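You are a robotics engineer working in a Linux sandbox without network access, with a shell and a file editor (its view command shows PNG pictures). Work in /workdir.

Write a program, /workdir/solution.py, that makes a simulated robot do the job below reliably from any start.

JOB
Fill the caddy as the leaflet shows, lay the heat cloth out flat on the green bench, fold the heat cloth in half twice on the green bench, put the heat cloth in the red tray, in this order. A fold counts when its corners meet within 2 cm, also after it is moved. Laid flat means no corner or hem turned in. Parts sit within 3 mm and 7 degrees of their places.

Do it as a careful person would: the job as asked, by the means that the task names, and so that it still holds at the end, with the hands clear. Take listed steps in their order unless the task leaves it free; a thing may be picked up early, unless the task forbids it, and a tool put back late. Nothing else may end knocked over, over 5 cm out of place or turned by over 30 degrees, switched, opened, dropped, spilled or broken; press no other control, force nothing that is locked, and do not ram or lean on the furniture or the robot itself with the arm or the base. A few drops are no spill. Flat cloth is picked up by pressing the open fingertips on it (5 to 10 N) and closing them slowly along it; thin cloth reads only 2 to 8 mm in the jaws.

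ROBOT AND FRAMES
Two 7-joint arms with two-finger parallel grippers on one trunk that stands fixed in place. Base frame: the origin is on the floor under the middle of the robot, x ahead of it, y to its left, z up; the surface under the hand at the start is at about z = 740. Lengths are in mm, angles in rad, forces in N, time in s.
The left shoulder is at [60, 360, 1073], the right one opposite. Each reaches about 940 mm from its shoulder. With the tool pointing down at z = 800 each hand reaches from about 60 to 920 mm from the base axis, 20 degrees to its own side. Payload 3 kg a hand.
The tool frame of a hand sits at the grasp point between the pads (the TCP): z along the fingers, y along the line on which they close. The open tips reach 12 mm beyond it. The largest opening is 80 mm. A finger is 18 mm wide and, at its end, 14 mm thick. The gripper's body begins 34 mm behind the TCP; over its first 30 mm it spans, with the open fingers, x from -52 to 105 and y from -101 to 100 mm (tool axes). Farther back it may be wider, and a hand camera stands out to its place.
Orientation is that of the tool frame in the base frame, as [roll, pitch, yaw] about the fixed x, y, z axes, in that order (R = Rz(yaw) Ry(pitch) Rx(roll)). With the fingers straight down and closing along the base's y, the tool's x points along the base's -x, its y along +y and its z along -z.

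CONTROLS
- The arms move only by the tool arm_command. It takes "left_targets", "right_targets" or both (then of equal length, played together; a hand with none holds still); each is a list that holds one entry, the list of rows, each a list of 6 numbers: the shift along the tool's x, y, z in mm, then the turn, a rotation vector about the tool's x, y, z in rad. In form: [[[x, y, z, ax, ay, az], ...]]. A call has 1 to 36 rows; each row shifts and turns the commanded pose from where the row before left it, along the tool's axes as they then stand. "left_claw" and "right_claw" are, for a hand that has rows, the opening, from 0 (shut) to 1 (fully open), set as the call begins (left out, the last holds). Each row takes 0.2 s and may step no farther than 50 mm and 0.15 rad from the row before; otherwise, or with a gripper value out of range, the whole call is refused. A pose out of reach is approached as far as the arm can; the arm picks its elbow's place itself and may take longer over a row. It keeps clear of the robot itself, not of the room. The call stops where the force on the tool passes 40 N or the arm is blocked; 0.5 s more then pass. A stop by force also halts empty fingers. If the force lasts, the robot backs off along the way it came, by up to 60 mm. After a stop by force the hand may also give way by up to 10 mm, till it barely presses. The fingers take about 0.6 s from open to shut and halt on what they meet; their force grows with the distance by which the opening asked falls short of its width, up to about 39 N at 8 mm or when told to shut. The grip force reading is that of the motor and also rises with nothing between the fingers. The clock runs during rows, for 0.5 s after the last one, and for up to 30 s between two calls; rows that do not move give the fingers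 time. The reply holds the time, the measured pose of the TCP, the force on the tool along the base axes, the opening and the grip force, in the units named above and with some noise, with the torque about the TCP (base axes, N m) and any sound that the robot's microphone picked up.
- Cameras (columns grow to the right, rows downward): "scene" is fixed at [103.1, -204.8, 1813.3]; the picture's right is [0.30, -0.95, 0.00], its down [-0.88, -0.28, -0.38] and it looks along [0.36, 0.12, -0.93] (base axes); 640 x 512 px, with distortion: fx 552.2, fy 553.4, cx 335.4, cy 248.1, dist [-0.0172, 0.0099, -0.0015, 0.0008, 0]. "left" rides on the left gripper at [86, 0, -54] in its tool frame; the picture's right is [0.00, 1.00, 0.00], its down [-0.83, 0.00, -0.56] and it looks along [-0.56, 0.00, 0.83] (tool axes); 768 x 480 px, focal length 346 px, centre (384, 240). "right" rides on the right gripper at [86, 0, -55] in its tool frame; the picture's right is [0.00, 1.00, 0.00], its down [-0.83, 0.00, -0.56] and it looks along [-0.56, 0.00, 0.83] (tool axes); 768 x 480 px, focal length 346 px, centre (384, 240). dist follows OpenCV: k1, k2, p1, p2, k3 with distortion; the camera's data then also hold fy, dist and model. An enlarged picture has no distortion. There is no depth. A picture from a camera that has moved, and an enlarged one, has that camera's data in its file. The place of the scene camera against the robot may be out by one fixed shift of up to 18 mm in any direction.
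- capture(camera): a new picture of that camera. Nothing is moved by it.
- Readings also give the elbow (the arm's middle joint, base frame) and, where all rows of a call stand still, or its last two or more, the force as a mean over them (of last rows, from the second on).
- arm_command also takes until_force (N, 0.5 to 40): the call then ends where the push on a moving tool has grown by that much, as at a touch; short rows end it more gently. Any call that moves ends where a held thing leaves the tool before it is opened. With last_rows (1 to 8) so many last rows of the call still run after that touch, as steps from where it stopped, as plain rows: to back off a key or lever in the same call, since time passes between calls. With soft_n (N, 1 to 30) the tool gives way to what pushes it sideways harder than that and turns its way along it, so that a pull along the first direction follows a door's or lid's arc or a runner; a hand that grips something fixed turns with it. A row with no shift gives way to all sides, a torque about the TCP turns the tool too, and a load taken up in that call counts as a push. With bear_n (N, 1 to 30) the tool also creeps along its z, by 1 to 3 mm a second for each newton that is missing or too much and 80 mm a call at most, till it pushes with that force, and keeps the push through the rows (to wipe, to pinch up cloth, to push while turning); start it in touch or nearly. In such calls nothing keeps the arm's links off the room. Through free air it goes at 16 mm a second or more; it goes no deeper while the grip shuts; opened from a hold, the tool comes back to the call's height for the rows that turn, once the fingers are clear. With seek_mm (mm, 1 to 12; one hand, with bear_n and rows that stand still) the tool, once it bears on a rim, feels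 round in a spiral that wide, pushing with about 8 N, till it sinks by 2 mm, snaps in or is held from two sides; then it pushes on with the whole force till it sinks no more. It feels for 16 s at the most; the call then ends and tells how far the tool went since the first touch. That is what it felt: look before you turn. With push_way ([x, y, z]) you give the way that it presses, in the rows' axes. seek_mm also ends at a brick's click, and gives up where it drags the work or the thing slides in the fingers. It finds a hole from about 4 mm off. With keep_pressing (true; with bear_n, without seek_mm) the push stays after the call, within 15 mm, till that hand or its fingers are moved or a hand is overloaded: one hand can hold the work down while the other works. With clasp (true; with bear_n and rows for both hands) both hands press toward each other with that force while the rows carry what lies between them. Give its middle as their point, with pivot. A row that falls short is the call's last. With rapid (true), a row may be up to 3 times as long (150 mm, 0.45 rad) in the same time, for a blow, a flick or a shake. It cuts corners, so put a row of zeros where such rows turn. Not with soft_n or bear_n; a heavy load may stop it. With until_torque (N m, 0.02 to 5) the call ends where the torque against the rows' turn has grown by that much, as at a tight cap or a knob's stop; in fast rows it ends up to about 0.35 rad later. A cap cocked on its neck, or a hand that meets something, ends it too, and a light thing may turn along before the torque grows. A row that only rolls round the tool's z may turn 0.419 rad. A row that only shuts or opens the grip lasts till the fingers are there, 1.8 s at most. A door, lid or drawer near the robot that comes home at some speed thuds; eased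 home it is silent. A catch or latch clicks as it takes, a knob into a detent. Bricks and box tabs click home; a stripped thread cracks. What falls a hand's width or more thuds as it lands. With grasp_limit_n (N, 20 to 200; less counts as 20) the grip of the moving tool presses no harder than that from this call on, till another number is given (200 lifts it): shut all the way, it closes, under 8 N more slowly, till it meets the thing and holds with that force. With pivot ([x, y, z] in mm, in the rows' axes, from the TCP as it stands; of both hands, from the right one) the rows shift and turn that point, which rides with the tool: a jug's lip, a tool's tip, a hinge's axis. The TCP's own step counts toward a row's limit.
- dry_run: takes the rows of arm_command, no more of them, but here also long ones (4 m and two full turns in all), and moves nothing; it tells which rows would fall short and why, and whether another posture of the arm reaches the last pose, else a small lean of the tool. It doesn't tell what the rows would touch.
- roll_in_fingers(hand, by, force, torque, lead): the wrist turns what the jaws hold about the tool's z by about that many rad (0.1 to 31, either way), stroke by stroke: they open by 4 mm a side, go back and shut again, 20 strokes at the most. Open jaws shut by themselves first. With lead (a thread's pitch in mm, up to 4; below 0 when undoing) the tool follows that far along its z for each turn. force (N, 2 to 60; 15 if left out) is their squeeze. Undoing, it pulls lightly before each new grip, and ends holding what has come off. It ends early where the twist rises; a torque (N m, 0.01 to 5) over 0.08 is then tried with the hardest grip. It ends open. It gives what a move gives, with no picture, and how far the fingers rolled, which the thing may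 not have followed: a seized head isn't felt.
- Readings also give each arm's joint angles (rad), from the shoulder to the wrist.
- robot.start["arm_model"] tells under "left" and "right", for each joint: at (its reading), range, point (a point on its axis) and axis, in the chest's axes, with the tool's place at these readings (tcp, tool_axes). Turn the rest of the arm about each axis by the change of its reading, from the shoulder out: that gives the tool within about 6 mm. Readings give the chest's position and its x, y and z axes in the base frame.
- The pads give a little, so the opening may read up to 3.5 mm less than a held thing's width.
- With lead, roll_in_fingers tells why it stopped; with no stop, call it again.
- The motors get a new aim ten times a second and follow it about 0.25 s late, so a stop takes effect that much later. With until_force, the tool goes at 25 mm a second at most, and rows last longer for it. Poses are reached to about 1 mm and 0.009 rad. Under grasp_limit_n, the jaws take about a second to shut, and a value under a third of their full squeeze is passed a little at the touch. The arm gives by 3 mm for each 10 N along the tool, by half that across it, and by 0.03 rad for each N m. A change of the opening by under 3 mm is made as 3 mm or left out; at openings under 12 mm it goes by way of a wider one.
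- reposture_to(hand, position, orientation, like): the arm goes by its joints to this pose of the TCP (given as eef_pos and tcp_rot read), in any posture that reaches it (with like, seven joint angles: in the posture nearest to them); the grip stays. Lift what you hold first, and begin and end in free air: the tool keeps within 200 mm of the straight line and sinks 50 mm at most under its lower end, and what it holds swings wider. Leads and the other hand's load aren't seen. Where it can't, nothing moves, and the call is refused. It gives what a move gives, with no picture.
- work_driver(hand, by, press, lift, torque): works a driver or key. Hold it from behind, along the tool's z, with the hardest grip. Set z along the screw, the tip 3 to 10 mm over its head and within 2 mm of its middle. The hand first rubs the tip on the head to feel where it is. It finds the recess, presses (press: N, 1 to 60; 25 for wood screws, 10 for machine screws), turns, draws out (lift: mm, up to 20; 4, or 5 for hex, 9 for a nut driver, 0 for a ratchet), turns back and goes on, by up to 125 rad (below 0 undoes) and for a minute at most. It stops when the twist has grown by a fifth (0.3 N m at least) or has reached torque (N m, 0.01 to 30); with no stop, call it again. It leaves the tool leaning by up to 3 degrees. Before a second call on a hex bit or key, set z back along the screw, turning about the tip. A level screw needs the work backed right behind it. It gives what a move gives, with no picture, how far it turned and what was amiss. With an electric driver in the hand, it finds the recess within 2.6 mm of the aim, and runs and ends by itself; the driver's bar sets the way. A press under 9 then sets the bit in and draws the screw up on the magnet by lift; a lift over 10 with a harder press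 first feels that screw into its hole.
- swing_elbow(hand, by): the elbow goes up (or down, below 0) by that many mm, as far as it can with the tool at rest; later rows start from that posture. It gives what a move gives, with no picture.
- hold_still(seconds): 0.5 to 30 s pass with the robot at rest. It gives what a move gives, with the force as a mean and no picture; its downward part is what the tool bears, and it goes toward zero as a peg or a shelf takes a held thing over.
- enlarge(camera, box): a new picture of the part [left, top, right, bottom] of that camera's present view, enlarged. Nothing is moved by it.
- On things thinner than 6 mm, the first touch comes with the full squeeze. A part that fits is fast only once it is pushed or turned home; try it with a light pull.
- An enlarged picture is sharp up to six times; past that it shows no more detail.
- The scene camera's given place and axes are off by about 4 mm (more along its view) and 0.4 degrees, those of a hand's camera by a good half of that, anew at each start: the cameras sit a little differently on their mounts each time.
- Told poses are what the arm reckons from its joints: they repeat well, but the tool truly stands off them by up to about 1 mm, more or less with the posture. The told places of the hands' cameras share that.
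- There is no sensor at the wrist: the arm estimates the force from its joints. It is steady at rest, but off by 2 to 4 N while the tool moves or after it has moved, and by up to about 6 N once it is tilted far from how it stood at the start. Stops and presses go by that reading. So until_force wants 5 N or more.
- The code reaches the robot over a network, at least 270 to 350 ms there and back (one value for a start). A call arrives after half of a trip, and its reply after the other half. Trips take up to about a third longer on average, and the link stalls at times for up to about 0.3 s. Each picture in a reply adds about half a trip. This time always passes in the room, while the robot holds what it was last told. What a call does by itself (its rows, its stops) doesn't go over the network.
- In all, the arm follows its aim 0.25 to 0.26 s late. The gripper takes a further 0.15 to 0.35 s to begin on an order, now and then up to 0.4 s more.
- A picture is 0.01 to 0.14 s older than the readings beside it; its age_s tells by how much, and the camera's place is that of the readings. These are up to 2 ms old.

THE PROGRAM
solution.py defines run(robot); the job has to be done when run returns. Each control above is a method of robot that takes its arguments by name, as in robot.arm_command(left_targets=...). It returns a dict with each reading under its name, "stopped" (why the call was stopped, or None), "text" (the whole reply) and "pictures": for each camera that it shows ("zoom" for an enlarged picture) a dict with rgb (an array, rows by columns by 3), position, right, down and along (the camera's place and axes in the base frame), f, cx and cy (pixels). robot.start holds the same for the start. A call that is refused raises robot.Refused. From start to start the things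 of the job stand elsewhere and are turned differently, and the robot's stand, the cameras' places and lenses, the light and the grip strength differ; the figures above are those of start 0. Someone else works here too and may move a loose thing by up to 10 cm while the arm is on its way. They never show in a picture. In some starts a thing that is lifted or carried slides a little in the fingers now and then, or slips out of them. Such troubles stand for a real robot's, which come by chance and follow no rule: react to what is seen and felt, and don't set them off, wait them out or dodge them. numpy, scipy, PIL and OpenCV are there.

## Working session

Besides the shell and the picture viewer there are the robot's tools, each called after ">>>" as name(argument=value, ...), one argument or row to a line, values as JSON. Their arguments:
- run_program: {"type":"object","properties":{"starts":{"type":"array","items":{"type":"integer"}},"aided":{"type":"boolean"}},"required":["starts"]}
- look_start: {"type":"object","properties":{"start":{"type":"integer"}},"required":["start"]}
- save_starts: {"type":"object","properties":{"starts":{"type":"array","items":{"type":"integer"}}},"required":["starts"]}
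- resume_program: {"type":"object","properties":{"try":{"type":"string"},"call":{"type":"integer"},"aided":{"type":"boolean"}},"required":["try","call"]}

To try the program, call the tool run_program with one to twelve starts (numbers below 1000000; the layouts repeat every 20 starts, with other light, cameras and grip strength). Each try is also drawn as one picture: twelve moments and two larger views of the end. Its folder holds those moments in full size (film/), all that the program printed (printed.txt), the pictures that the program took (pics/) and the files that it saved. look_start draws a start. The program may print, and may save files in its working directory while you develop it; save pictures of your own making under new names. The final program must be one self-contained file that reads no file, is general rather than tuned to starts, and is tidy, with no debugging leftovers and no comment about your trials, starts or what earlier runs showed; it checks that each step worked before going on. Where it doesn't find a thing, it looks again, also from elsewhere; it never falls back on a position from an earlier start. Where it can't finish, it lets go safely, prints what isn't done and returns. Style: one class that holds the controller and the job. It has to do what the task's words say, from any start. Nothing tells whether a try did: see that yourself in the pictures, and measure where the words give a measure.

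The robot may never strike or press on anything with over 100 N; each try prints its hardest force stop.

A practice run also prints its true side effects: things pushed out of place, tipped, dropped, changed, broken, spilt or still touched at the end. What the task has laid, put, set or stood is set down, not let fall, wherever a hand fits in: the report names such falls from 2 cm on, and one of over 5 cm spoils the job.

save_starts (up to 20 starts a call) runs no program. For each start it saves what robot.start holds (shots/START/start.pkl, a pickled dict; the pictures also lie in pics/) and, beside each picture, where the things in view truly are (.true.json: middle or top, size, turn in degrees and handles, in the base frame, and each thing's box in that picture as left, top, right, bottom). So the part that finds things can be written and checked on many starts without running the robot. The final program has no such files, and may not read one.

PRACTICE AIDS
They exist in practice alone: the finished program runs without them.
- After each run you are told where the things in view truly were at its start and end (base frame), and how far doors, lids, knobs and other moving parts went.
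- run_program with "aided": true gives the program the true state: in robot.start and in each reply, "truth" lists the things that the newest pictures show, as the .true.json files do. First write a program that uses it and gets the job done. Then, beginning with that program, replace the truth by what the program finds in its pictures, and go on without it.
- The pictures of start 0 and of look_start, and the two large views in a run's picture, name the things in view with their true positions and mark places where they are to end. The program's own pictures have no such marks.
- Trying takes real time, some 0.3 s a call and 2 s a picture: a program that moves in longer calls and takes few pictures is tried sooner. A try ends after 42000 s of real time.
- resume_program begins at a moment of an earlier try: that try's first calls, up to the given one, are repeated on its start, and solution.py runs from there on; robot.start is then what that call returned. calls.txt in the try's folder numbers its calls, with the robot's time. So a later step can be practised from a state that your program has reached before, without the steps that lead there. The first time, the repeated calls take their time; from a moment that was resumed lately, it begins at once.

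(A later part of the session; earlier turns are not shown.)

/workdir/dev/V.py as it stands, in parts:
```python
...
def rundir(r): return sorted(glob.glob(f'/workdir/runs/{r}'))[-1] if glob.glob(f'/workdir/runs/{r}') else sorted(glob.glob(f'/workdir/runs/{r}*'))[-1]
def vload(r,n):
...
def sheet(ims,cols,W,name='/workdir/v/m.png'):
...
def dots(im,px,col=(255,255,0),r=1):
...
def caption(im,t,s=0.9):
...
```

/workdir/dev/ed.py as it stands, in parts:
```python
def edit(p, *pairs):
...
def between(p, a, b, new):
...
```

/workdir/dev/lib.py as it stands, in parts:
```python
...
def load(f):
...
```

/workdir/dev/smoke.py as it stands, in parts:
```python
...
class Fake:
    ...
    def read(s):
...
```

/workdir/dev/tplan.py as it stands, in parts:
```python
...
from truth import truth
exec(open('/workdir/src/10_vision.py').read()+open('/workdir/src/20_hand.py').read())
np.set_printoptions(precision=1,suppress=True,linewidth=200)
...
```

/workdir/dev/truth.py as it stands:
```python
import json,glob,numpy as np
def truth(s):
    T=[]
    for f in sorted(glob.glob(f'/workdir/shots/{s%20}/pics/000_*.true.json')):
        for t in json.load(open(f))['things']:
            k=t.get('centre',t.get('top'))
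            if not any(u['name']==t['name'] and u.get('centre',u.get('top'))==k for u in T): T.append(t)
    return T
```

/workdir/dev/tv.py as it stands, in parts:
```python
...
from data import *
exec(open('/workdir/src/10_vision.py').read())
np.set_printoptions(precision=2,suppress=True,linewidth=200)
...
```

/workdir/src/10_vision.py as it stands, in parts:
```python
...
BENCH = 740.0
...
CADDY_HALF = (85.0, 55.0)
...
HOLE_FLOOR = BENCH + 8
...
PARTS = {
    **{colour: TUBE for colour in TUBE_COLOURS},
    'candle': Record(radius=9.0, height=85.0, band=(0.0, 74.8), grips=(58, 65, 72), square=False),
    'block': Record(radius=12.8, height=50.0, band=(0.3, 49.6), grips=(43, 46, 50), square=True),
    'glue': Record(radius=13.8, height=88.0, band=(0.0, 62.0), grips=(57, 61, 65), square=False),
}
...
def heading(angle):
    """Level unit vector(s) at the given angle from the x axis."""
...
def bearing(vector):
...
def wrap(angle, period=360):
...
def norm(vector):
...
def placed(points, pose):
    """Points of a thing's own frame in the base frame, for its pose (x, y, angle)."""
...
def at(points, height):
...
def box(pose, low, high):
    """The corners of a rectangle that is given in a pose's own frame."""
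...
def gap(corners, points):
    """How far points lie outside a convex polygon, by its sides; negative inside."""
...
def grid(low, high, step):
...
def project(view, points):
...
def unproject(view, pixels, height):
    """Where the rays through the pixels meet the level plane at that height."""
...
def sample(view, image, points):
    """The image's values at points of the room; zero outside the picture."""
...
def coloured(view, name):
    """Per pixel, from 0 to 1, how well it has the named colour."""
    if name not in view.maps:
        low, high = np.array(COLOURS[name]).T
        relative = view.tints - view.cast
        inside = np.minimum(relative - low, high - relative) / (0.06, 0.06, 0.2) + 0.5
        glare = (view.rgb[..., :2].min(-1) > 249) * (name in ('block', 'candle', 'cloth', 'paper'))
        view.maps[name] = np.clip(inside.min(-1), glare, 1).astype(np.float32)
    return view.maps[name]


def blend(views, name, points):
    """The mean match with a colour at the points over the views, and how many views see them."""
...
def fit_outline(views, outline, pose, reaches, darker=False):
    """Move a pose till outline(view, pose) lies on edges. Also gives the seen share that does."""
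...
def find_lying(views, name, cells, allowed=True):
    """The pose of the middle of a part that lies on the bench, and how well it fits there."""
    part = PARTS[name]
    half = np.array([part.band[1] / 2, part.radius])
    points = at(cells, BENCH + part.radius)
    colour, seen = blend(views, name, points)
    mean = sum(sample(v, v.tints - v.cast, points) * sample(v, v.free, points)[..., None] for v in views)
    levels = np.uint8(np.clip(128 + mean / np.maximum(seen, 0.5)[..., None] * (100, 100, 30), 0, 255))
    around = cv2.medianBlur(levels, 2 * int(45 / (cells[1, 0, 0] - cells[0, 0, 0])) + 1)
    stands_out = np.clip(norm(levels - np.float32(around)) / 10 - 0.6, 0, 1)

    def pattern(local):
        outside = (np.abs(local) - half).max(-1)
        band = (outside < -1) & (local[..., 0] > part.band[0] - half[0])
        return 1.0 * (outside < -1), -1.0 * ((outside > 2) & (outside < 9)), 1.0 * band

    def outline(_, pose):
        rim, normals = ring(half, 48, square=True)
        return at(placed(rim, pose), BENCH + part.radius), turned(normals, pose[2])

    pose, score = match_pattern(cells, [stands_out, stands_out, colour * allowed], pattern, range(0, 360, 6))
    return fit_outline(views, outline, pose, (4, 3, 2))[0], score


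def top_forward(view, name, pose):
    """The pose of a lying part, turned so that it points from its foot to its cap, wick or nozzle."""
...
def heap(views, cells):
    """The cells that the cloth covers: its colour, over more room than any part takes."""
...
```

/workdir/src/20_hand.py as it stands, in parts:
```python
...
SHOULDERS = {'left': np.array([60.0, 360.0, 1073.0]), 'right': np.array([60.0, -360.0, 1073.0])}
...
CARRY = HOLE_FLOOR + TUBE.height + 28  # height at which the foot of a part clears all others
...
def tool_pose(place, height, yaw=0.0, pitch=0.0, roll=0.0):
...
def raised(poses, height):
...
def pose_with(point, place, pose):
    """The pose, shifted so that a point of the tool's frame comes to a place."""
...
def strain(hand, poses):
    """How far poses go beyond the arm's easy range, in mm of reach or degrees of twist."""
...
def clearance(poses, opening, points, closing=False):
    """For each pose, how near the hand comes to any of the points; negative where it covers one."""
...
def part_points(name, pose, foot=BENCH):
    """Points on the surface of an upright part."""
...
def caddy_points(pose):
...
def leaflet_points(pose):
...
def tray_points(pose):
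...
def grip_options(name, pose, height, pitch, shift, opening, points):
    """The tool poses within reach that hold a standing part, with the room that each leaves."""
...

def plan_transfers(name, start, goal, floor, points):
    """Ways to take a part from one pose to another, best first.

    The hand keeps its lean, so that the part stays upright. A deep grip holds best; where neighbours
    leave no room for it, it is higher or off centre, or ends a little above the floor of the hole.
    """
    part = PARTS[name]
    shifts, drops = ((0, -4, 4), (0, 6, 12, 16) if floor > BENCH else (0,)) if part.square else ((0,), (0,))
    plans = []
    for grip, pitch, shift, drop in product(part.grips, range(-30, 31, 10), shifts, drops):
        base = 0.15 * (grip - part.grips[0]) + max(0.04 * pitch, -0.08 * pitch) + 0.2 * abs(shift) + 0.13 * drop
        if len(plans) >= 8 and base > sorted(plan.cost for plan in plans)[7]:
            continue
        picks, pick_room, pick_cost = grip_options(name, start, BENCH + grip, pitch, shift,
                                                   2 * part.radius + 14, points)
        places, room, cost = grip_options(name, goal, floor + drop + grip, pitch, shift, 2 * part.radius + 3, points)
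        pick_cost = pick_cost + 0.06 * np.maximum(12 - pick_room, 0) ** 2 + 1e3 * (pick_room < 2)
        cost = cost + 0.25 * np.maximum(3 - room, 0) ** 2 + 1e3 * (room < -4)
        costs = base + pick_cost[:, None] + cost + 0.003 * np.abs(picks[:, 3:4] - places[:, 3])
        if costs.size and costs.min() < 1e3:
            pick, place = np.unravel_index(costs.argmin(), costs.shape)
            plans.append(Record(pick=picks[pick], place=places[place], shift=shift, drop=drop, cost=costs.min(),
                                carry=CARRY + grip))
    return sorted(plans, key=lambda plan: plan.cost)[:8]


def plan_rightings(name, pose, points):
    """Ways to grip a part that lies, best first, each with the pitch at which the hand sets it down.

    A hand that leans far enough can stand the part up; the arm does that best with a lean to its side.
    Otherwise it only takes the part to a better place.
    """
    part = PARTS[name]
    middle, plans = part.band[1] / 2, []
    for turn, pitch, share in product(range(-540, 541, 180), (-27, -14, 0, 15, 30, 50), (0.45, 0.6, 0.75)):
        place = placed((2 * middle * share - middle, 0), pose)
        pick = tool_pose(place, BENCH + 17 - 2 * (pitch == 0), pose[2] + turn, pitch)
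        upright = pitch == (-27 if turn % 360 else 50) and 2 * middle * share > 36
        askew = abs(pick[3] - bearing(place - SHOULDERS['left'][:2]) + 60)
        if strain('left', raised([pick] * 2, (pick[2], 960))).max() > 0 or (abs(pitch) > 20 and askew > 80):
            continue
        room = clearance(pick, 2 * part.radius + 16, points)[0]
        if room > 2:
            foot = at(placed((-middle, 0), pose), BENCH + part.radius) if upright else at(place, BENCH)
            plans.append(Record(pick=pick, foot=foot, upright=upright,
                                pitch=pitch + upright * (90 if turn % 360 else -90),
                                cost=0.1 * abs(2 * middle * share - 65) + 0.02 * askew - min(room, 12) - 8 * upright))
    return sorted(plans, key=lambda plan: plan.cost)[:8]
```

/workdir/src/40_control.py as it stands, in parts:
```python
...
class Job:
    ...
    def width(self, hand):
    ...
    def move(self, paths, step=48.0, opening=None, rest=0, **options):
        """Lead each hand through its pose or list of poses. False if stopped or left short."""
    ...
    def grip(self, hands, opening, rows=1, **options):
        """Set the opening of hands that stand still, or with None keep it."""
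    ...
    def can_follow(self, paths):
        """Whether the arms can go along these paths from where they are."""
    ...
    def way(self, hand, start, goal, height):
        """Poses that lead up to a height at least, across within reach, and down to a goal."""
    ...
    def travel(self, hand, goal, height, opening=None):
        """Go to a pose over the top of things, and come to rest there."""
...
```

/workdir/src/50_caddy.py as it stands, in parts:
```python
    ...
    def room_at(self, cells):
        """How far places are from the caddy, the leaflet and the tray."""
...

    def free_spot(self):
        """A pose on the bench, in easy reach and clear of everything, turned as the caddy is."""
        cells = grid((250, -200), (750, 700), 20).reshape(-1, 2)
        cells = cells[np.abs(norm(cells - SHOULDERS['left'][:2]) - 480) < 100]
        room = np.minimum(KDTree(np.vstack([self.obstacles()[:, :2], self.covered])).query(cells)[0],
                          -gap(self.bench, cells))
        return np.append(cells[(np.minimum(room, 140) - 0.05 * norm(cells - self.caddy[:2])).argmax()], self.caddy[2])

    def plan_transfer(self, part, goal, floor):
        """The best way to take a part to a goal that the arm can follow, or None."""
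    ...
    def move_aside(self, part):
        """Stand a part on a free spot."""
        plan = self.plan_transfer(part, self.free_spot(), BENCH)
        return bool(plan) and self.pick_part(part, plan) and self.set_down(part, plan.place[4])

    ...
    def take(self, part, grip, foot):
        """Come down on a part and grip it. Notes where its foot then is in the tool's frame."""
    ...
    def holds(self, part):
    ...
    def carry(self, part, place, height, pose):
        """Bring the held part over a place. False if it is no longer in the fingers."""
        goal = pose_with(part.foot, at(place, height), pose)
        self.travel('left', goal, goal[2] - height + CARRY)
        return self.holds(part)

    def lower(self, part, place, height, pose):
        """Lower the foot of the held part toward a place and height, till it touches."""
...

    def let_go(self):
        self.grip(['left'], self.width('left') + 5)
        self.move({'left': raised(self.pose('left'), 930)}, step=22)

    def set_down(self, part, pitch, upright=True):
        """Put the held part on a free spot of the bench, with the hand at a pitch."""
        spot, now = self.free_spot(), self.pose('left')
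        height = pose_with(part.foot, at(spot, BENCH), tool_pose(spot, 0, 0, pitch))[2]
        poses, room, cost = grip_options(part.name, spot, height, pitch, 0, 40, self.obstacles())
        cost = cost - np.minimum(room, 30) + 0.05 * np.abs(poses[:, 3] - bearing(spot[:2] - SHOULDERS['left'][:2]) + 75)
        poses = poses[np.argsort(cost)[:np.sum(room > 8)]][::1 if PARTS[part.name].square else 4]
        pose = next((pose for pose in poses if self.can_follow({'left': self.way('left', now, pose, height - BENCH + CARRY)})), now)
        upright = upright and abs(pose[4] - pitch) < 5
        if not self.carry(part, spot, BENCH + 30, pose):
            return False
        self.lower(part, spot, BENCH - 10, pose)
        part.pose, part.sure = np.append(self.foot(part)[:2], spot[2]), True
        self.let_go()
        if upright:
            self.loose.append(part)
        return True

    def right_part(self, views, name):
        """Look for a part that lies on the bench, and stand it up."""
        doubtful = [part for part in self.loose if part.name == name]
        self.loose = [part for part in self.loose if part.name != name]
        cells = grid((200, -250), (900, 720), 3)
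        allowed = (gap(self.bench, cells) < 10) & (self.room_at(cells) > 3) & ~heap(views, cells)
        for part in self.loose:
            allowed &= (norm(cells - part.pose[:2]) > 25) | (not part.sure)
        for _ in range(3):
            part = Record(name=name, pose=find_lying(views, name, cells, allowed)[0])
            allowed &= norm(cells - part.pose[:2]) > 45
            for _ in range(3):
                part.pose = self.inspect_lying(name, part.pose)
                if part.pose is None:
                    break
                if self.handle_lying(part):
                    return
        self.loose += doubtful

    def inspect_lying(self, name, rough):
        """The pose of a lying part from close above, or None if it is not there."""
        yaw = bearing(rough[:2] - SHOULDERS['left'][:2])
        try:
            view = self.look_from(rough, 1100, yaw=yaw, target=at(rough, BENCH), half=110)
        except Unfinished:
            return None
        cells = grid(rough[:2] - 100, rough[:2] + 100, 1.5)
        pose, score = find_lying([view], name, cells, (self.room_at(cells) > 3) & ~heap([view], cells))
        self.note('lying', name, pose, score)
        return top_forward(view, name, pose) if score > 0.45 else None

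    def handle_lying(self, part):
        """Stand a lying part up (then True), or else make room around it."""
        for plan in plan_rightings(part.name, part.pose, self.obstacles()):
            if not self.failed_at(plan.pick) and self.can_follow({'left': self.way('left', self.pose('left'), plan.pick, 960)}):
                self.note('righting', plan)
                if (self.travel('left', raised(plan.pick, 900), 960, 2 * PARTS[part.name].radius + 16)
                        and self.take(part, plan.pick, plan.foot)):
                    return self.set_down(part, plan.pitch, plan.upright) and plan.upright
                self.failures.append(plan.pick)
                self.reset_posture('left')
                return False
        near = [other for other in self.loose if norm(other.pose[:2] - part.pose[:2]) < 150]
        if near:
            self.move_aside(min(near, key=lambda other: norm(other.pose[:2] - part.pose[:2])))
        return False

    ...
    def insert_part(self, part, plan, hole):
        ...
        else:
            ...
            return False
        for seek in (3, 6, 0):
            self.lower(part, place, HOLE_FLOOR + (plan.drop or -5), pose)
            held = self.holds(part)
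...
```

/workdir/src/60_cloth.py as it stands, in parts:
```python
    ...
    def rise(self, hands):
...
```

>>> resume_program(
  try="133_start250",
  call=49,
  aided=true,
)

```text
start 250: the program ran to its end; ended at 124 s after 8 calls; force stops 0; side effects: none; picture: runs/134_start250/film.png
truly, at the start (base frame, mm): wooden caddy middle [469.0, 394.0, 757.0], turned 88.0 degrees; green stringer tube middle [564.0, 405.0, 797.0], turned -91.0 degrees; red stringer tube middle [566.0, 348.0, 797.0], turned -87.0 degrees; blue stringer tube middle [515.0, 185.0, 797.0], turned -56.0 degrees; black stringer tube middle [507.0, 238.0, 797.0], turned -64.0 degrees; short candle middle [290.0, 386.0, 779.0], turned -112.0 degrees; short candle middle [366.0, 433.0, 779.0], turned -116.0 degrees; candle block middle [412.0, 204.0, 765.0], turned -146.0 degrees; glue bottle middle [269.0, 276.0, 784.0], turned 101.0 degrees; heat cloth middle [508.0, -64.0, 759.0], its own corners [[496.0, -2.0, 741.0], [446.0, -122.0, 747.0], [509.0, -206.0, 741.0], [565.0, 8.0, 741.0]], 30% lying open; green bench top [570.0, -7.0, 740.0], turned 90.0 degrees; kit tray top [440.0, -385.0, 744.0], turned -90.0 degrees; leaflet middle [708.0, 362.0, 873.0], turned -87.0 degrees; red tray middle [440.0, -385.0, 755.0], turned -90.0 degrees
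truly, at the end (base frame, mm): wooden caddy middle [470.0, 393.0, 757.0], turned 87.0 degrees; green stringer tube middle [564.0, 405.0, 797.0], turned -91.0 degrees; red stringer tube middle [439.0, 331.0, 805.0], turned -89.0 degrees; blue stringer tube middle [515.0, 185.0, 797.0], turned -56.0 degrees; black stringer tube middle [441.0, 373.0, 805.0], turned -71.0 degrees; short candle middle [290.0, 386.0, 779.0], turned -112.0 degrees; short candle middle [366.0, 433.0, 779.0], turned -116.0 degrees; candle block middle [412.0, 204.0, 765.0], turned -146.0 degrees; glue bottle middle [269.0, 276.0, 784.0], turned 101.0 degrees; heat cloth middle [508.0, -64.0, 759.0], its own corners [[496.0, -2.0, 741.0], [446.0, -122.0, 747.0], [509.0, -206.0, 741.0], [565.0, 8.0, 741.0]], 30% lying open; green bench top [570.0, -7.0, 740.0], turned 90.0 degrees; kit tray top [440.0, -385.0, 744.0], turned -90.0 degrees; leaflet middle [708.0, 362.0, 873.0], turned -87.0 degrees; red tray middle [440.0, -385.0, 755.0], turned -90.0 degrees
3.2
left_joint angles: [0.337, 0.058, -0.36, 2.768, 0.049, 0.326, -2.222]
left_elbow: [159.0, 356.1, 1384.3]
right_eef_pos: [399.3, -349.9, 1080.4]
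right_tcp_rot: [3.14, -0.002, -2.793]
right_wrist_force: [-0.4, -0.8, -0.4]
right_mean force: [-0.23, 0.11, -1.38]
right_wrist_torque: [0.07, -0.2, -0.06]
right_gripper_width: 80.1
right_finger_force: 0.0
right_joint angles: [0.143, -0.672, -0.103, 2.667, -0.07, 1.147, -0.257]
right_elbow: [-69.7, -387.0, 1371.1]
left joints allow a turn about the tool's z of: [1.396, -4.363]
the left tool went since the first touch: [2.9, 1.0, -0.5]
chest position: [-0.3, -0.0, 1072.9]
chest axes: [[1.0, 0.0, 0.0003], [0.0, 1.0, 0.0001], [-0.0003, -0.0001, 1.0]]
start [ 444.1   374.    838.   -123.39    0.11   -0.32] 21.6 33.2 [([443.0, 374.0, 805.0], 2, [748.0, 863.0])]
120.6 26.4
open [ 444.2   373.9   838.   -123.39    0.     -0.21] 26.4 0.1 [([441.0, 373.0, 805.0], 0, [748.0, 862.0])]
up [ 444.6   374.3   927.8  -122.42    0.11   -0.21] 26.4 0.0 [([441.0, 373.0, 805.0], 0, [748.0, 862.0])]
```

```bash
cd /workdir; python - <<'E'
import sys; sys.path.insert(0,'dev')
from V import *
ims=[]
for r,ts in (('133_start254',(152,206,292,337)),('133_start256',(282,311,364)),('107_start172',(290,308))):
    T={pickle.load(open(f,'rb'))['t']:int(f[-7:-4]) for f in glob.glob(rundir(r)+'/views/*.pkl')}
    for t in ts:
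        n=T[min(T,key=lambda x:abs(x-t))]; v=vload(r,n); ims.append(caption(v.rgb,f'{r[-3:]} {n} t{v.d["t"]:.0f}'))
sheet(ims,3,440)
E
tail -12 runs/107_start172/log.txt | cut -c1-250; tail -5 runs/089_start137/log.txt | cut -c1-250;  tail -8 runs/113_start186/log.txt | cut -c1-250
```

```text
[218] caddy [-0.19  0.03 -0.04] 0.67
[224] depth 761.5 [2.7 4.  3.3] 25.5
[233] fit glue [505.99 158.3   -0.  ] 0.62
[240] move (['stopped in row 5 (left hand): the held thing left the tool; the commanded pose is now the measured one'], [('left', ([506., 159., 889., -50.,  10.,   0.]), ([524., 258., 948., -50.,  10.,  -0.]))])
[269] lying glue [515.74 191.54  75.08] 0.62
[269] righting namespace(pick=([ 519.73,  206.52,  757.  , -104.92,   30.  ,    0.  ]), foot=([519.73, 206.52, 740.  ]), upright=False, pitch=30, cost=(-9.620821120258608))
[290] lying glue [414.41  91.3  124.9 ] 0.11
[296] move (['left hand out of reach, approached as far as the arm can: row 11 (row 11: the arm would meet the other arm; short by 33.0 mm and 0.052 rad)'], [('left', ([ 307., -138., 1006.,  -61.,   34.,   -0.]), ([ 206., -266., 1005.,  -77.,   34., 
[300] reset_posture 
[304] move (['left hand out of reach, approached as far as the arm can: row 14 (row 14: the arm would meet the other arm; short by 11.0 mm and 0.017 rad)'], [('left', ([ 257., -139., 1028.,  -61.,   27.,   -0.]), ([ 206., -266., 1005.,  -77.,   34., 
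[308] UNFINISHED the left hand cannot get to [ 206. -266. 1005.]
[308] end
[132] UNFINISHED the caddy was not found
[132] end
[312] lying glue [809.   808.26   0.33] 0.11
[316] lying glue [799.67 820.58  34.82] 0.11
[345] move (['left hand out of reach, approached as far as the arm can: row 12 (row 12: the arm would meet the other arm; short by 24.0 mm and 0.052 rad)'], [('left', ([ 311., -173., 1044.,  -57.,   29.,   -0.]), ([ 203., -267., 1006.,  -77.,   34., 
[346] move (['left hand out of reach, approached as far as the arm can: row 1 (row 1: the arm would meet the other arm; short by 45.0 mm and 0.0 rad)'], [('left', ([ 310., -173., 1046.,  -57.,   29.,   -0.]), ([ 311., -173., 1090.,  -57.,   29.,   -0
[349] reset_posture 
[354] move (['left hand out of reach, approached as far as the arm can: row 15 (row 15: the arm would meet the other arm; short by 27.0 mm and 0.052 rad)'], [('left', ([ 245., -164., 1026.,  -64.,   28.,   -0.]), ([ 203., -267., 1006.,  -77.,   34., 
[358] UNFINISHED the left hand cannot get to [ 203. -267. 1006.]
[358] end
```

View /workdir/v/m.png

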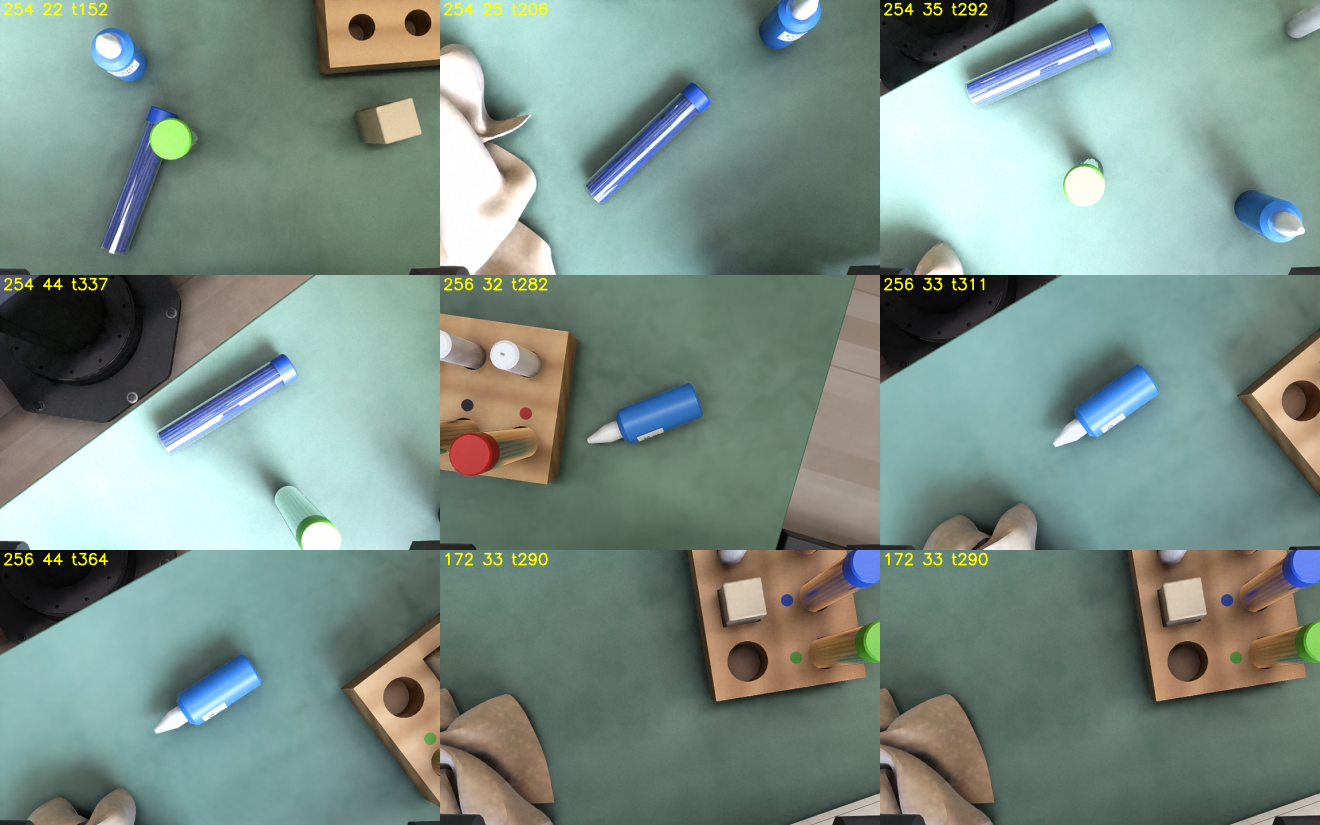

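```bash
cd /workdir && cat > dev/LY.py <<'E'
import sys; sys.path.insert(0,'/workdir/dev')
from V import *
NAME={'red stringer tube':'red','black stringer tube':'black','blue stringer tube':'blue','green stringer tube':'green','short candle':'candle','glue bottle':'glue','candle block':'block'}
def index():
    out=[]
    for f in sorted(glob.glob('/workdir/runs/*/log.txt')):
        if 'lying' not in open(f).read(): continue
        r=f.split('/')[-2]
        for g in sorted(glob.glob(rundir(r)+'/views/*.pkl'))[:110]:
            d=pickle.load(open(g,'rb'))
            if d['hand']=='right' : break
            ly=[(NAME[t['name']],t['centre']) for t in d['truth'] or [] if t['name'] in NAME and t.get('tilt',0)>60]
            out.append(dict(r=r,n=int(g[-7:-4]),t=d['t'],f=d['focal'],pose=d['pose'],ly=ly))
    return out
if __name__=='__main__':
    I=index(); pickle.dump(I,open('/workdir/data/lying.pkl','wb'))
    import collections
    c=collections.defaultdict(list)
    for e in I:
        if e['f']>400 and abs(e['pose'][4]-34)<2 and e['pose'][2]<1050: c[e['r']].append((e['n'],[l[0] for l in e['ly']]))
    for k,v in c.items(): print(k,v[:8])
E
python dev/LY.py; python - <<'E'
import sys; sys.path.insert(0,'dev')
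from V import *
for n in range(31,36):
    try: v=vload('107_start172',n)
    except: break
    print(n,v.d['t'],[(t['centre'],t['tilt']) for t in v.d['truth'] if 'glue' in t['name']])
E
cat runs/107_start172/printed.txt | tail -3; head -20 runs/089_start137/log.txt | cut -c1-200
```

```text
033_start15 [(37, []), (39, []), (41, []), (43, []), (45, []), (47, []), (49, []), (51, [])]
036_start102 [(31, []), (32, []), (33, []), (34, []), (43, []), (44, []), (45, []), (46, [])]
036_start109 [(24, ['green']), (25, ['green']), (26, ['green']), (27, ['green']), (28, ['green']), (29, ['green']), (30, ['green']), (31, ['green'])]
043_start118 [(32, ['glue'])]
043_start119 [(32, ['glue']), (33, ['glue']), (34, ['glue']), (35, ['glue']), (36, ['glue']), (45, ['glue']), (46, ['glue']), (47, ['glue'])]
089_start136 [(30, ['block'])]
089_start138 [(30, ['block']), (31, ['block'])]
097_start146 [(37, ['candle']), (38, ['candle'])]
104_start162 [(18, ['red']), (20, ['red']), (22, ['red']), (24, ['red']), (25, ['red']), (26, ['red']), (27, ['red']), (28, ['red'])]
104_start166 [(30, []), (31, []), (32, [])]
107_start172 [(32, ['glue']), (33, ['glue'])]
113_start186 [(39, ['glue']), (40, ['glue']), (41, ['glue'])]
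132_start221 [(32, ['glue']), (33, ['glue'])]
133_start250 [(43, ['black']), (44, ['black']), (45, ['black']), (54, ['black']), (63, ['black']), (64, ['black']), (73, ['black']), (82, ['black'])]
133_start254 [(22, ['blue']), (24, ['blue']), (25, ['blue']), (26, ['blue']), (27, ['blue']), (34, ['blue']), (35, ['blue']), (36, ['blue'])]
133_start256 [(32, ['glue']), (33, ['glue']), (34, ['glue']), (35, ['glue']), (44, ['glue']), (45, ['glue']), (46, ['glue']), (55, ['glue'])]
133_start259 [(30, ['block'])]
31 262.2 [([521.0, 206.0, 771.0], 65)]
32 269.0 [([521.0, 206.0, 771.0], 65)]
33 290.1 [([462.0, 513.0, 754.0], 90)]
[132] UNFINISHED the caddy was not found
[132] end
```

```bash
cd /workdir && cp -r src bak/src_133 && cat > dev/LY2.py <<'E'
import sys; sys.path.insert(0,'/workdir/dev')
from V import *
I=pickle.load(open('/workdir/data/lying.pkl','rb')); seen={}; ims=[]
def room(k,cells): return np.min([gap(box(k['caddy'],np.negative(CADDY_HALF),CADDY_HALF),cells),gap(box(k['leaflet'],(0,-210),(193,210)),cells),gap(box(k['tray'],(-115,-115),(115,115)),cells)],0)
for e in I:
    if not(e['f']>400 and abs(e['pose'][4]-34)<2 and e['pose'][2]<1050 and e['ly']): continue
    key=(e['r'],tuple((e['pose'][:2]/40).round()))
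    if key in seen: continue
    seen[key]=1; v=vload(e['r'],e['n']); name,c=e['ly'][0]; c=np.array(c)
    rough=unproject(v,np.array(v.rgb.shape[1::-1])/2,BENCH); cells=grid(rough-100,rough+100,1.5); k=v.d['known']
    pose,score=find_lying([v],name,cells,(room(k,cells)>3)&~heap([v],cells)&(gap(k['bench'],cells)<10))
    there=norm(c[:2]-rough)<80; pose=top_forward(v,name,pose); mid=pose[:2]+heading(pose[2])*(PARTS[name].height-PARTS[name].band[1])/2*(name=='glue')
    print(e['r'],e['n'],name,'THERE' if there else '     ',round(score,2),(mid-c[:2]).round() if there else '')
    if there: ims.append(caption(dots(dots(v.rgb.copy(),project(v,at(pose,750)),r=6),project(v,at(pose[:2]+heading(pose[2])*30,750)),r=3),f'{e["r"][-3:]} {e["n"]} {score:.2f}',1.5))
sheet(ims,6,220)
E
python dev/LY2.py
```

```text
036_start109 24 green THERE 0.7 [ 1. -3.]
043_start118 32 glue THERE 0.58 [ 1. -0.]
043_start119 32 glue THERE 0.75 [ 2. -1.]
043_start119 35 glue       0.11 
043_start119 61 glue       0.12 
089_start136 30 block THERE 0.77 [2. 1.]
089_start138 30 block THERE 0.73 [-2.  1.]
089_start138 31 block THERE 0.87 [-1. -1.]
097_start146 37 candle THERE 0.93 [-1. -2.]
097_start146 38 candle THERE 0.94 [ 0. -2.]
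104_start162 18 red THERE 0.67 [0. 0.]
107_start172 32 glue THERE 0.62 [-2. -2.]
113_start186 39 glue       0.12 
132_start221 32 glue THERE 0.81 [-0. -1.]
132_start221 33 glue THERE 0.78 [-1. -3.]
133_start250 43 black       0.23 
133_start254 22 blue THERE 0.56 [ 1. -0.]
133_start254 24 blue THERE 0.85 [-1. -0.]
133_start254 25 blue THERE 0.48 [-1. -0.]
133_start254 34 blue THERE 0.51 [-1.  0.]
133_start254 35 blue THERE 0.36 [ -2. -12.]
133_start254 44 blue THERE 0.36 [ -6. -11.]
133_start256 32 glue THERE 0.86 [-1.  1.]
133_start256 33 glue THERE 0.37 [-1.  1.]
133_start256 34 glue       0.12 
133_start256 100 glue       0.11 
133_start259 30 block THERE 0.75 [1. 0.]
```

```bash
cd /workdir && python - <<'E'
import sys; sys.path.insert(0,'dev')
from V import *
ims=[]
for r,n,name in (('133_start254',25,'blue'),('133_start254',35,'blue'),('133_start256',33,'glue'),('036_start109',24,'green'),('104_start162',18,'red')):
    v=vload(r,n); part=PARTS[name]; views=[v]
    rough=unproject(v,np.array(v.rgb.shape[1::-1])/2,BENCH); cells=grid(rough-100,rough+100,1.5)
    points = at(cells, BENCH + part.radius)
    colour, seen = blend(views, name, points)
    mean = sum(sample(v, v.tints - v.cast, points) * sample(v, v.free, points)[..., None] for v in views)
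    levels = np.uint8(np.clip(128 + mean / np.maximum(seen, 0.5)[..., None] * (100, 100, 30), 0, 255))
    around = cv2.medianBlur(levels, 2 * int(45 / (cells[1, 0, 0] - cells[0, 0, 0])) + 1)
    stands_out = np.clip(norm(levels - np.float32(around)) / 10 - 0.6, 0, 1)
    ims+=[sample(v,v.rgb,points),colour*255,stands_out*255,blend(views,'bench',points)[0]*255,128+mean[...,0]*200,128+mean[...,1]*200]
sheet(ims,6,170)
E
```

```text
(no output)
```

View /workdir/v/m.png

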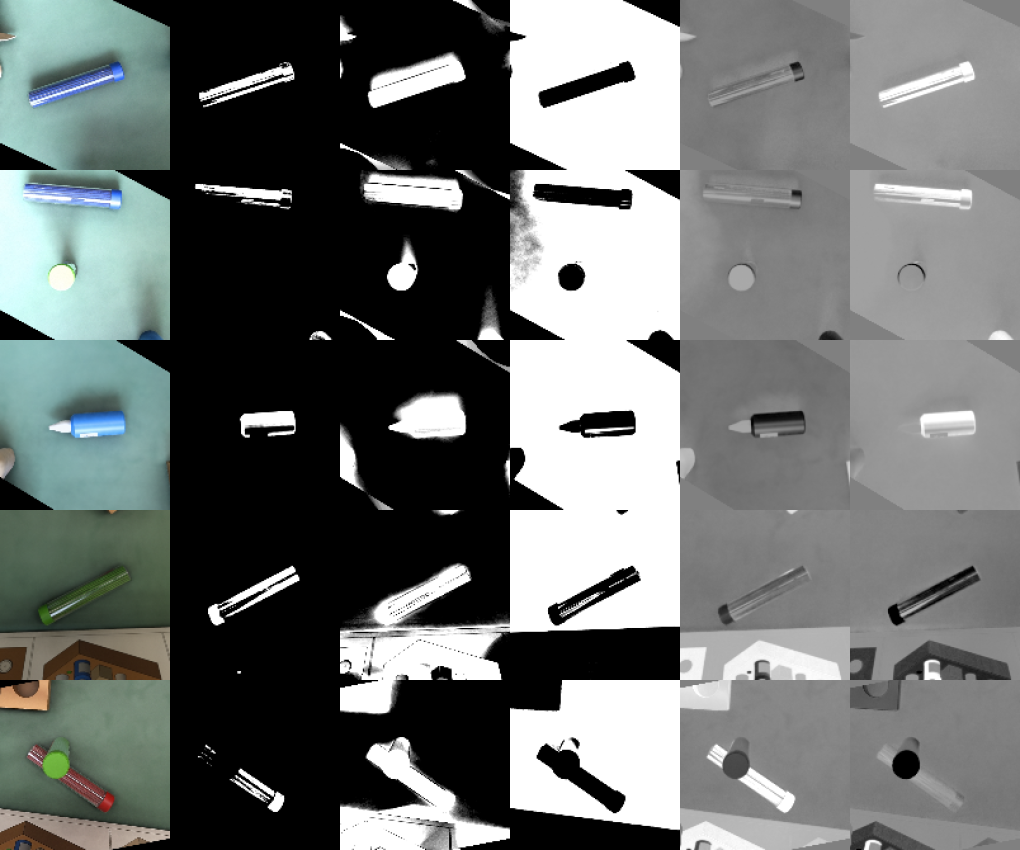

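```bash
cd /workdir && cat dev/ed.py && python - <<'E'
import sys; sys.path.insert(0,'dev')
from ed import *
edit('src/10_vision.py', ('''    colour, seen = blend(views, name, points)
    mean = sum(sample(v, v.tints - v.cast, points) * sample(v, v.free, points)[..., None] for v in views)
    levels = np.uint8(np.clip(128 + mean / np.maximum(seen, 0.5)[..., None] * (100, 100, 30), 0, 255))
    around = cv2.medianBlur(levels, 2 * int(45 / (cells[1, 0, 0] - cells[0, 0, 0])) + 1)
    stands_out = np.clip(norm(levels - np.float32(around)) / 10 - 0.6, 0, 1)
''','''    colour, stands_out = blend(views, name, points)[0], 1 - blend(views, 'bench', points)[0]
'''))
E
python dev/LY2.py; python - <<'E'
import sys; sys.path.insert(0,'dev')
from LY import *
def obstacles(v,name):
    k=v.d['known']; P=[caddy_points(k['caddy']),leaflet_points(k['leaflet']),tray_points(k['tray'])]
    for t in v.d['truth']:
        if t['name'] in NAME and t['tilt']<10: P.append(part_points(NAME[t['name']],np.r_[t['centre'][:2],t['yaw']],t['foot_top_z'][0])); print(t['name'],t['centre'])
    return np.vstack(P)
for r,n,name,pose in (('133_start254',25,'blue',(572.92,109.6,108.31)),('104_start162',18,'red',None)):
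    v=vload(r,n); P=obstacles(v,name); print(v.d['known'])
    if pose is None:
        rough=unproject(v,np.array(v.rgb.shape[1::-1])/2,BENCH); cells=grid(rough-100,rough+100,1.5); pose=top_forward(v,name,find_lying([v],name,cells)[0]); print(pose)
    for p in plan_rightings(name,np.array(pose),P): print(p)
E
```

```text
def edit(p, *pairs):
    p='/workdir/'+(p if '/' in p else 'src/'+p); s=open(p).read()
    for a,b in pairs:
        assert s.count(a)==1,(p,a,s.count(a)); s=s.replace(a,b)
    open(p,'w').write(s)
def between(p, a, b, new):
    p='/workdir/'+(p if '/' in p else 'src/'+p); s=open(p).read(); i=s.index(a); j=s.index(b,i+1) if b else len(s)
    open(p,'w').write(s[:i]+new+s[j:])
036_start109 24 green THERE 0.77 [ 1. -3.]
043_start118 32 glue THERE 0.66 [ 1. -0.]
043_start119 32 glue THERE 0.9 [ 2. -1.]
043_start119 35 glue       0.1 
043_start119 61 glue       0.14 
089_start136 30 block THERE 0.99 [2. 1.]
089_start138 30 block THERE 0.94 [-2.  1.]
089_start138 31 block THERE 1.0 [-1. -1.]
097_start146 37 candle THERE 0.97 [-1. -2.]
097_start146 38 candle THERE 0.97 [ 0. -2.]
104_start162 18 red THERE 0.87 [0. 0.]
107_start172 32 glue THERE 0.75 [-2. -2.]
113_start186 39 glue       0.14 
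132_start221 32 glue THERE 0.92 [-0. -1.]
132_start221 33 glue THERE 0.86 [-1. -3.]
133_start250 43 black       0.22 
133_start254 22 blue THERE 0.55 [ 1. -0.]
133_start254 24 blue THERE 0.85 [-1. -0.]
133_start254 25 blue THERE 0.72 [-1. -0.]
133_start254 34 blue THERE 0.75 [-1.  0.]
133_start254 35 blue THERE 0.55 [ -2. -12.]
133_start254 44 blue THERE 0.47 [ -3. -11.]
133_start256 32 glue THERE 0.9 [-1.  1.]
133_start256 33 glue THERE 0.55 [-1.  1.]
133_start256 34 glue       0.14 
133_start256 100 glue       0.1 
133_start259 30 block THERE 0.99 [1. 0.]
green stringer tube [450.0, 141.0, 797.0]
red stringer tube [479.0, 409.0, 805.0]
black stringer tube [481.0, 452.0, 805.0]
short candle [417.0, 463.0, 779.0]
short candle [429.0, 338.0, 779.0]
candle block [605.0, 424.0, 765.0]
glue bottle [537.0, 239.0, 784.0]
{'caddy': array([509.38, 470.78,  88.2 ]), 'leaflet': array([754., 314., -10.]), 'bench': array([[ 320., -595.],
       [1015., -595.],
       [1015.,  605.],
       [ 320.,  605.]]), 'tray': array([ 542., -387.,    2.])}
namespace(pick=array([569.36, 120.35, 757.  , -71.69,  15.  ,   0.  ]), foot=array([569.36, 120.35, 740.  ]), upright=False, pitch=15, cost=np.float64(-11.437864933076993))
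namespace(pick=array([569.36, 120.35, 757.  , -71.69,  30.  ,   0.  ]), foot=array([569.36, 120.35, 740.  ]), upright=False, pitch=30, cost=np.float64(-11.437864933076993))
namespace(pick=array([569.36, 120.35, 757.  , -71.69,  50.  ,   0.  ]), foot=array([569.36, 120.35, 740.  ]), upright=False, pitch=50, cost=np.float64(-11.437864933076993))
namespace(pick=array([574.7 , 104.23, 755.  , -71.69,   0.  ,   0.  ]), foot=array([574.7 , 104.23, 740.  ]), upright=False, pitch=0, cost=np.float64(-10.29930877650566))
namespace(pick=array([574.7 , 104.23, 757.  , -71.69,  15.  ,   0.  ]), foot=array([574.7 , 104.23, 740.  ]), upright=False, pitch=15, cost=np.float64(-10.29930877650566))
namespace(pick=array([574.7 , 104.23, 757.  , -71.69,  30.  ,   0.  ]), foot=array([574.7 , 104.23, 740.  ]), upright=False, pitch=30, cost=np.float64(-10.29930877650566))
namespace(pick=array([574.7 , 104.23, 757.  , -71.69,  50.  ,   0.  ]), foot=array([574.7 , 104.23, 740.  ]), upright=False, pitch=50, cost=np.float64(-10.29930877650566))
namespace(pick=array([564.03, 136.47, 757.  , -71.69,  15.  ,   0.  ]), foot=array([564.03, 136.47, 740.  ]), upright=False, pitch=15, cost=np.float64(-9.765462244510086))
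green stringer tube [701.0, 462.0, 797.0]
blue stringer tube [703.0, 346.0, 797.0]
black stringer tube [728.0, 124.0, 797.0]
short candle [531.0, 549.0, 779.0]
short candle [591.0, 498.0, 779.0]
candle block [506.0, 127.0, 765.0]
glue bottle [572.0, 576.0, 784.0]
{'caddy': array([596.1 , 364.59,  86.33]), 'leaflet': array([778., 418.,  -8.]), 'bench': array([[ 370., -570.],
       [1065., -570.],
       [1065.,  655.],
       [ 370.,  655.]]), 'tray': array([ 587., -339.,    0.])}
[736.46 473.02  54.42]
```

```bash
cd /workdir && cat dev/tsurvey.py | head -40; python - <<'E'
import sys; sys.path.insert(0,'dev')
from V import *
ims=[]
for r,n,name in (('133_start254',44,'blue'),('133_start256',33,'glue')):
    v=vload(r,n); k=v.d['known']; print(k['bench'])
    rough=unproject(v,np.array(v.rgb.shape[1::-1])/2,BENCH); cells=grid(rough-100,rough+100,1.5)
    print(find_lying([v],name,cells), heap([v],cells).mean(), find_lying([v],name,cells,~heap([v],cells)))
E
```

```text
exec(open('/workdir/dev/V.py').read().split("if __name__")[0])
from truth import truth
NAME={'short candle':'candle','candle block':'block','glue bottle':'glue',**{c+' stringer tube':c for c in TUBE_COLOURS}}
def one(r):
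    r=os.path.basename(r); T=truth(int(r.split('start')[1])); V=[vload(r,n) for n in range(1,12)]; K=V[10].d['known']; cast=colour_cast(V[:6])
    for v in V: v.cast=cast; mount(v,V[10].d['err'])
    S=V[:6]; B=find_bench(S); L=find_leaflet(S,B); Tr=find_tray(S,B); C,q=find_caddy(S,B,(220,-250),(900,720)); out=[]
    g=lambda n:[np.array(t.get('centre',t.get('top'))[:2]) for t in T if t['name']==n]
    b=g('green bench')[0]; e=np.r_[B[:,0].min()-b[0]+345,B[:,0].max()-b[0]-345,B[:,1].max()-b[1]-607]
    if np.abs(e).max()>22: out.append(f'BENCH{e.round()}')
    if g('leaflet') and norm(placed((96,0),L)-g('leaflet')[0])>15: out.append(f"LEAF{(placed((96,0),L)-g('leaflet')[0]).round()}")
    if norm(Tr[:2]-b+(130,378))>25: out.append(f'TRAY{Tr}')
    if norm(C-K['caddy'])>5: out.append(f"CADDY{C-K['caddy']}")
    if dot_colours(V[6:10],K['caddy'])!=list(TUBE_COLOURS): out.append('DOTS')
    cells = grid((200, -400), (900, 720), 2.5).reshape(-1, 2)
    cells = cells[(gap(B, cells) < 0) & (gap(box(L, (0, -210), (193, 210)), cells) > 8)& (gap(box(K['caddy'], np.negative(CADDY_HALF), CADDY_HALF), cells) > 8)&(gap(box(Tr,(-115,-115),(115,115)),cells)>8)]
    R=[]
    for full,n in NAME.items():
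        if len(sys.argv)>2 and n not in sys.argv[2:]: continue
        ts=[t for t in T if t['name']==full]
        if not ts: continue
        k=2 if n=='candle' else 1
        F=find_parts(S,n,cells,k+1); e=max(min(norm(p[:2]-t['centre'][:2]) for p,_ in F[:-1]) for t in ts); R.append((n,F[-2][1],F[-1][1]))
        if e>7 or F[-2][1]<.55 or F[-1][1]>.42: out.append(f"{n[:5]}{'' if e<7 else f'!!!{e:.0f}'} {F[-2][1]:.2f}/{F[-1][1]:.2f}"+(f'{F[-1][0][:2].astype(int)}' if F[-2][1]-F[-1][1]<.2 else ''))
    return r,out,R
from multiprocessing import Pool
cv2.setNumThreads(1); A=[]
for r,out,R in Pool(2).map(one,sorted(glob.glob('/workdir/runs/'+sys.argv[1]+'*'))):
    A+=R
    if out: print(r,*out)
for n in NAME.values():
    X=np.array([a[1:] for a in A if a[0]==n])
    if len(X): print(n,'true',np.percentile(X[:,0],[0,10,50]),'false',np.percentile(X[:,1],[50,90,100]))
[[ 320. -620.]
 [1020. -620.]
 [1020.  605.]
 [ 320.  605.]]
(array([358.9 , 135.08,  85.53]), 0.4741186499595642) 0.1789374025395411 (array([358.9 , 135.08,  85.53]), 0.4741186499595642)
[[ 320. -595.]
 [1015. -595.]
 [1015.  605.]
 [ 320.  605.]]
(array([428.12, 154.57, 274.12]), 0.5542072653770447) 0.0 (array([428.12, 154.57, 274.12]), 0.5542072653770447)
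```

```bash
cd /workdir && python - <<'E'
import sys; sys.path.insert(0,'dev')
from ed import *
edit('10_vision.py',("""glare = (view.rgb[..., :2].min(-1) > 249) * (name in ('block', 'candle', 'cloth', 'paper'))""",
"""glare = (view.rgb[..., :2].min(-1) > 249) * (name in ('block', 'candle', 'cloth', 'green', 'paper'))"""),
("return fit_outline(views, outline, pose, (4, 3, 2))[0], score","return fit_outline(views, outline, pose, (4, 3, 2))[0], score"))
between('20_hand.py','def plan_rightings',None,'''def plan_rightings(name, pose, points, skews=(0, -40, 40)):
    """Ways to grip a part that lies, best first, each with the pitch at which the hand sets it down.

    A hand that leans far enough can stand the part up; the arm does that best with a lean to its side.
    Otherwise it only takes the part to a better place. Fingers that close askew turn the part their way.
    """
    part = PARTS[name]
    middle, plans = part.band[1] / 2, []
    for turn, pitch, share, skew in product(range(-540, 541, 180), (-27, -14, 0, 15, 30, 50), (0.45, 0.6, 0.75), skews):
        place = placed((2 * middle * share - middle, 0), pose)
        pick = tool_pose(place, BENCH + 17 - 2 * (pitch == 0), pose[2] + turn + skew, pitch)
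        upright = not skew and pitch == (-27 if turn % 360 else 50) and 2 * middle * share > 36
        twist = abs(pick[3] - bearing(place - SHOULDERS['left'][:2]) + 60)
        if strain('left', raised([pick] * 2, (pick[2], 960))).max() > 0 or (abs(pitch) > 20 and twist > 80):
            continue
        opening = 2 * part.radius + (34 if skew else 16)
        room = clearance(pick, opening, points)[0]
        if room > 2:
            foot = at(placed((-middle, 0), pose), BENCH + part.radius) if upright else at(place, BENCH)
            cost = 0.1 * abs(2 * middle * share - 65) + 0.02 * twist + 0.4 * abs(skew) - min(room, 12) - 8 * upright
            plans.append(Record(pick=pick, opening=opening, foot=foot, upright=upright, turn=turn, cost=cost,
                                pitch=pitch + upright * (90 if turn % 360 else -90)))
    return sorted(plans, key=lambda plan: plan.cost)[:8]
''')
between('50_caddy.py','    def free_spot(self):','    def plan_transfer','''    def free_spots(self):
        """Poses on the bench, in easy reach and clear of everything, turned as the caddy is; the best first."""
        cells = grid((250, -200), (750, 700), 20).reshape(-1, 2)
        cells = cells[np.abs(norm(cells - SHOULDERS['left'][:2]) - 480) < 100]
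        room = np.minimum(KDTree(np.vstack([self.obstacles()[:, :2], self.covered])).query(cells)[0],
                          -gap(self.bench, cells))
        order = np.argsort(0.05 * norm(cells - self.caddy[:2]) - np.minimum(room, 140))
        return at(cells[order[room[order] >= min(room.max(), 70)]], self.caddy[2])

''')
between('50_caddy.py','    def let_go(self):','    def right_part','''    def let_go(self, middle):
        """Open the fingers a little, bring them over the part's middle so that they cannot catch it, and rise."""
        self.grip(['left'], self.width('left') + 5)
        pose = np.r_[middle[:2], self.pose('left')[2:]]
        self.move({'left': [pose, pose + (0, 0, 24, 0, 0, 0)]}, step=8)
        self.move({'left': raised(pose, 930)}, step=22)

    def set_down(self, part, pitch, lying=None):
        """Put the held part on a free spot of the bench, with the hand at a pitch.

        A part that lies, at the given angle to the hand, is laid so that it can be stood up from there.
        """
        def options():
            for spot in self.free_spots()[:60:3]:
                height = pose_with(part.foot, at(spot, BENCH), tool_pose(spot, 0, 0, pitch))[2]
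                poses, room, cost = grip_options(part.name, spot, height, pitch, 0, 40, points)
                twist = np.abs(poses[:, 3] - bearing(spot[:2] - SHOULDERS['left'][:2]) + 75)
                order = np.argsort(cost - np.minimum(room, 30) + 0.05 * twist)
                for pose in poses[order[room[order] > 8]][::1 if PARTS[part.name].square else 4][:6]:
                    if lying is None or any(plan.upright for plan in plan_rightings(
                            part.name, np.append(spot[:2], wrap(pose[3] + lying)), points, [0])):
                        if self.can_follow({'left': self.way('left', now, pose, height - BENCH + CARRY)}):
                            yield spot, pose

        points, now = self.obstacles(), self.pose('left')
        spot, pose = next(options(), (self.free_spots()[0], now))
        if not self.carry(part, spot, BENCH + 30, pose):
            return False
        self.lower(part, spot, BENCH - 10, pose)
        part.pose, part.sure = np.append(self.foot(part)[:2], spot[2]), True
        self.let_go(self.pose('left'))
        if lying is None and abs(pose[4] - pitch) < 5:
            self.loose.append(part)
        return True

''')
edit('50_caddy.py',
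("self.plan_transfer(part, self.free_spot(), BENCH)","self.plan_transfer(part, self.free_spots()[0], BENCH)"),
("""        cells = grid((200, -250), (900, 720), 3)
        allowed = (gap(self.bench, cells) < 10) & (self.room_at(cells) > 3) & ~heap(views, cells)""",
"""        cells = grid((200, -120), (900, 720), 3)
        allowed = (gap(self.bench, cells) < 0) & (self.room_at(cells) > 3) & ~heap(views, cells)"""),
("""            part = Record(name=name, pose=find_lying(views, name, cells, allowed)[0])
            allowed &= norm(cells - part.pose[:2]) > 45
            for _ in range(3):""","""            part = Record(name=name, pose=find_lying(views, name, cells, allowed)[0])
            allowed &= norm(cells - part.pose[:2]) > 45
            for _ in range(4):"""),
("if score > 0.45 else None","if score > 0.38 else None"),
("""self.travel('left', raised(plan.pick, 900), 960, 2 * PARTS[part.name].radius + 16)
                        and self.take(part, plan.pick, plan.foot)):
                    return self.set_down(part, plan.pitch, plan.upright) and plan.upright""",
"""self.travel('left', raised(plan.pick, 900), 960, plan.opening)
                        and self.take(part, plan.pick, plan.foot)):
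                    return self.set_down(part, plan.pitch, None if plan.upright else -plan.turn) and plan.upright"""),
("""        for seek in (3, 6, 0):
            self.lower(part, place, HOLE_FLOOR""","""        middle = self.pose('left')
        for seek in (3, 6, 0):
            self.lower(part, place, HOLE_FLOOR"""),
("""                self.let_go()
                return held""","""                self.let_go(middle)
                return held"""),
('''        self.travel('left', goal, goal[2] - height + CARRY)
        return self.holds(part)''','''        self.travel('left', goal, goal[2] - height + CARRY)
        return self.holds(part)'''))
E
grep -n "free_spot\b\|let_go" src/*.py; cat dev/truth.py; time python dev/tsurvey.py 133 green
```

```text
src/50_caddy.py:186:    def let_go(self, middle):
src/50_caddy.py:216:        self.let_go(self.pose('left'))
src/50_caddy.py:309:                self.let_go(middle)
import json,glob,numpy as np
def truth(s):
    T=[]
    for f in sorted(glob.glob(f'/workdir/shots/{s%20}/pics/000_*.true.json')):
        for t in json.load(open(f))['things']:
            k=t.get('centre',t.get('top'))
            if not any(u['name']==t['name'] and u.get('centre',u.get('top'))==k for u in T): T.append(t)
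    return T
green true [0.94 0.96 0.98] false [0.   0.24 0.26]
real	0m22.088s
user	0m40.358s
sys	0m2.158s
```

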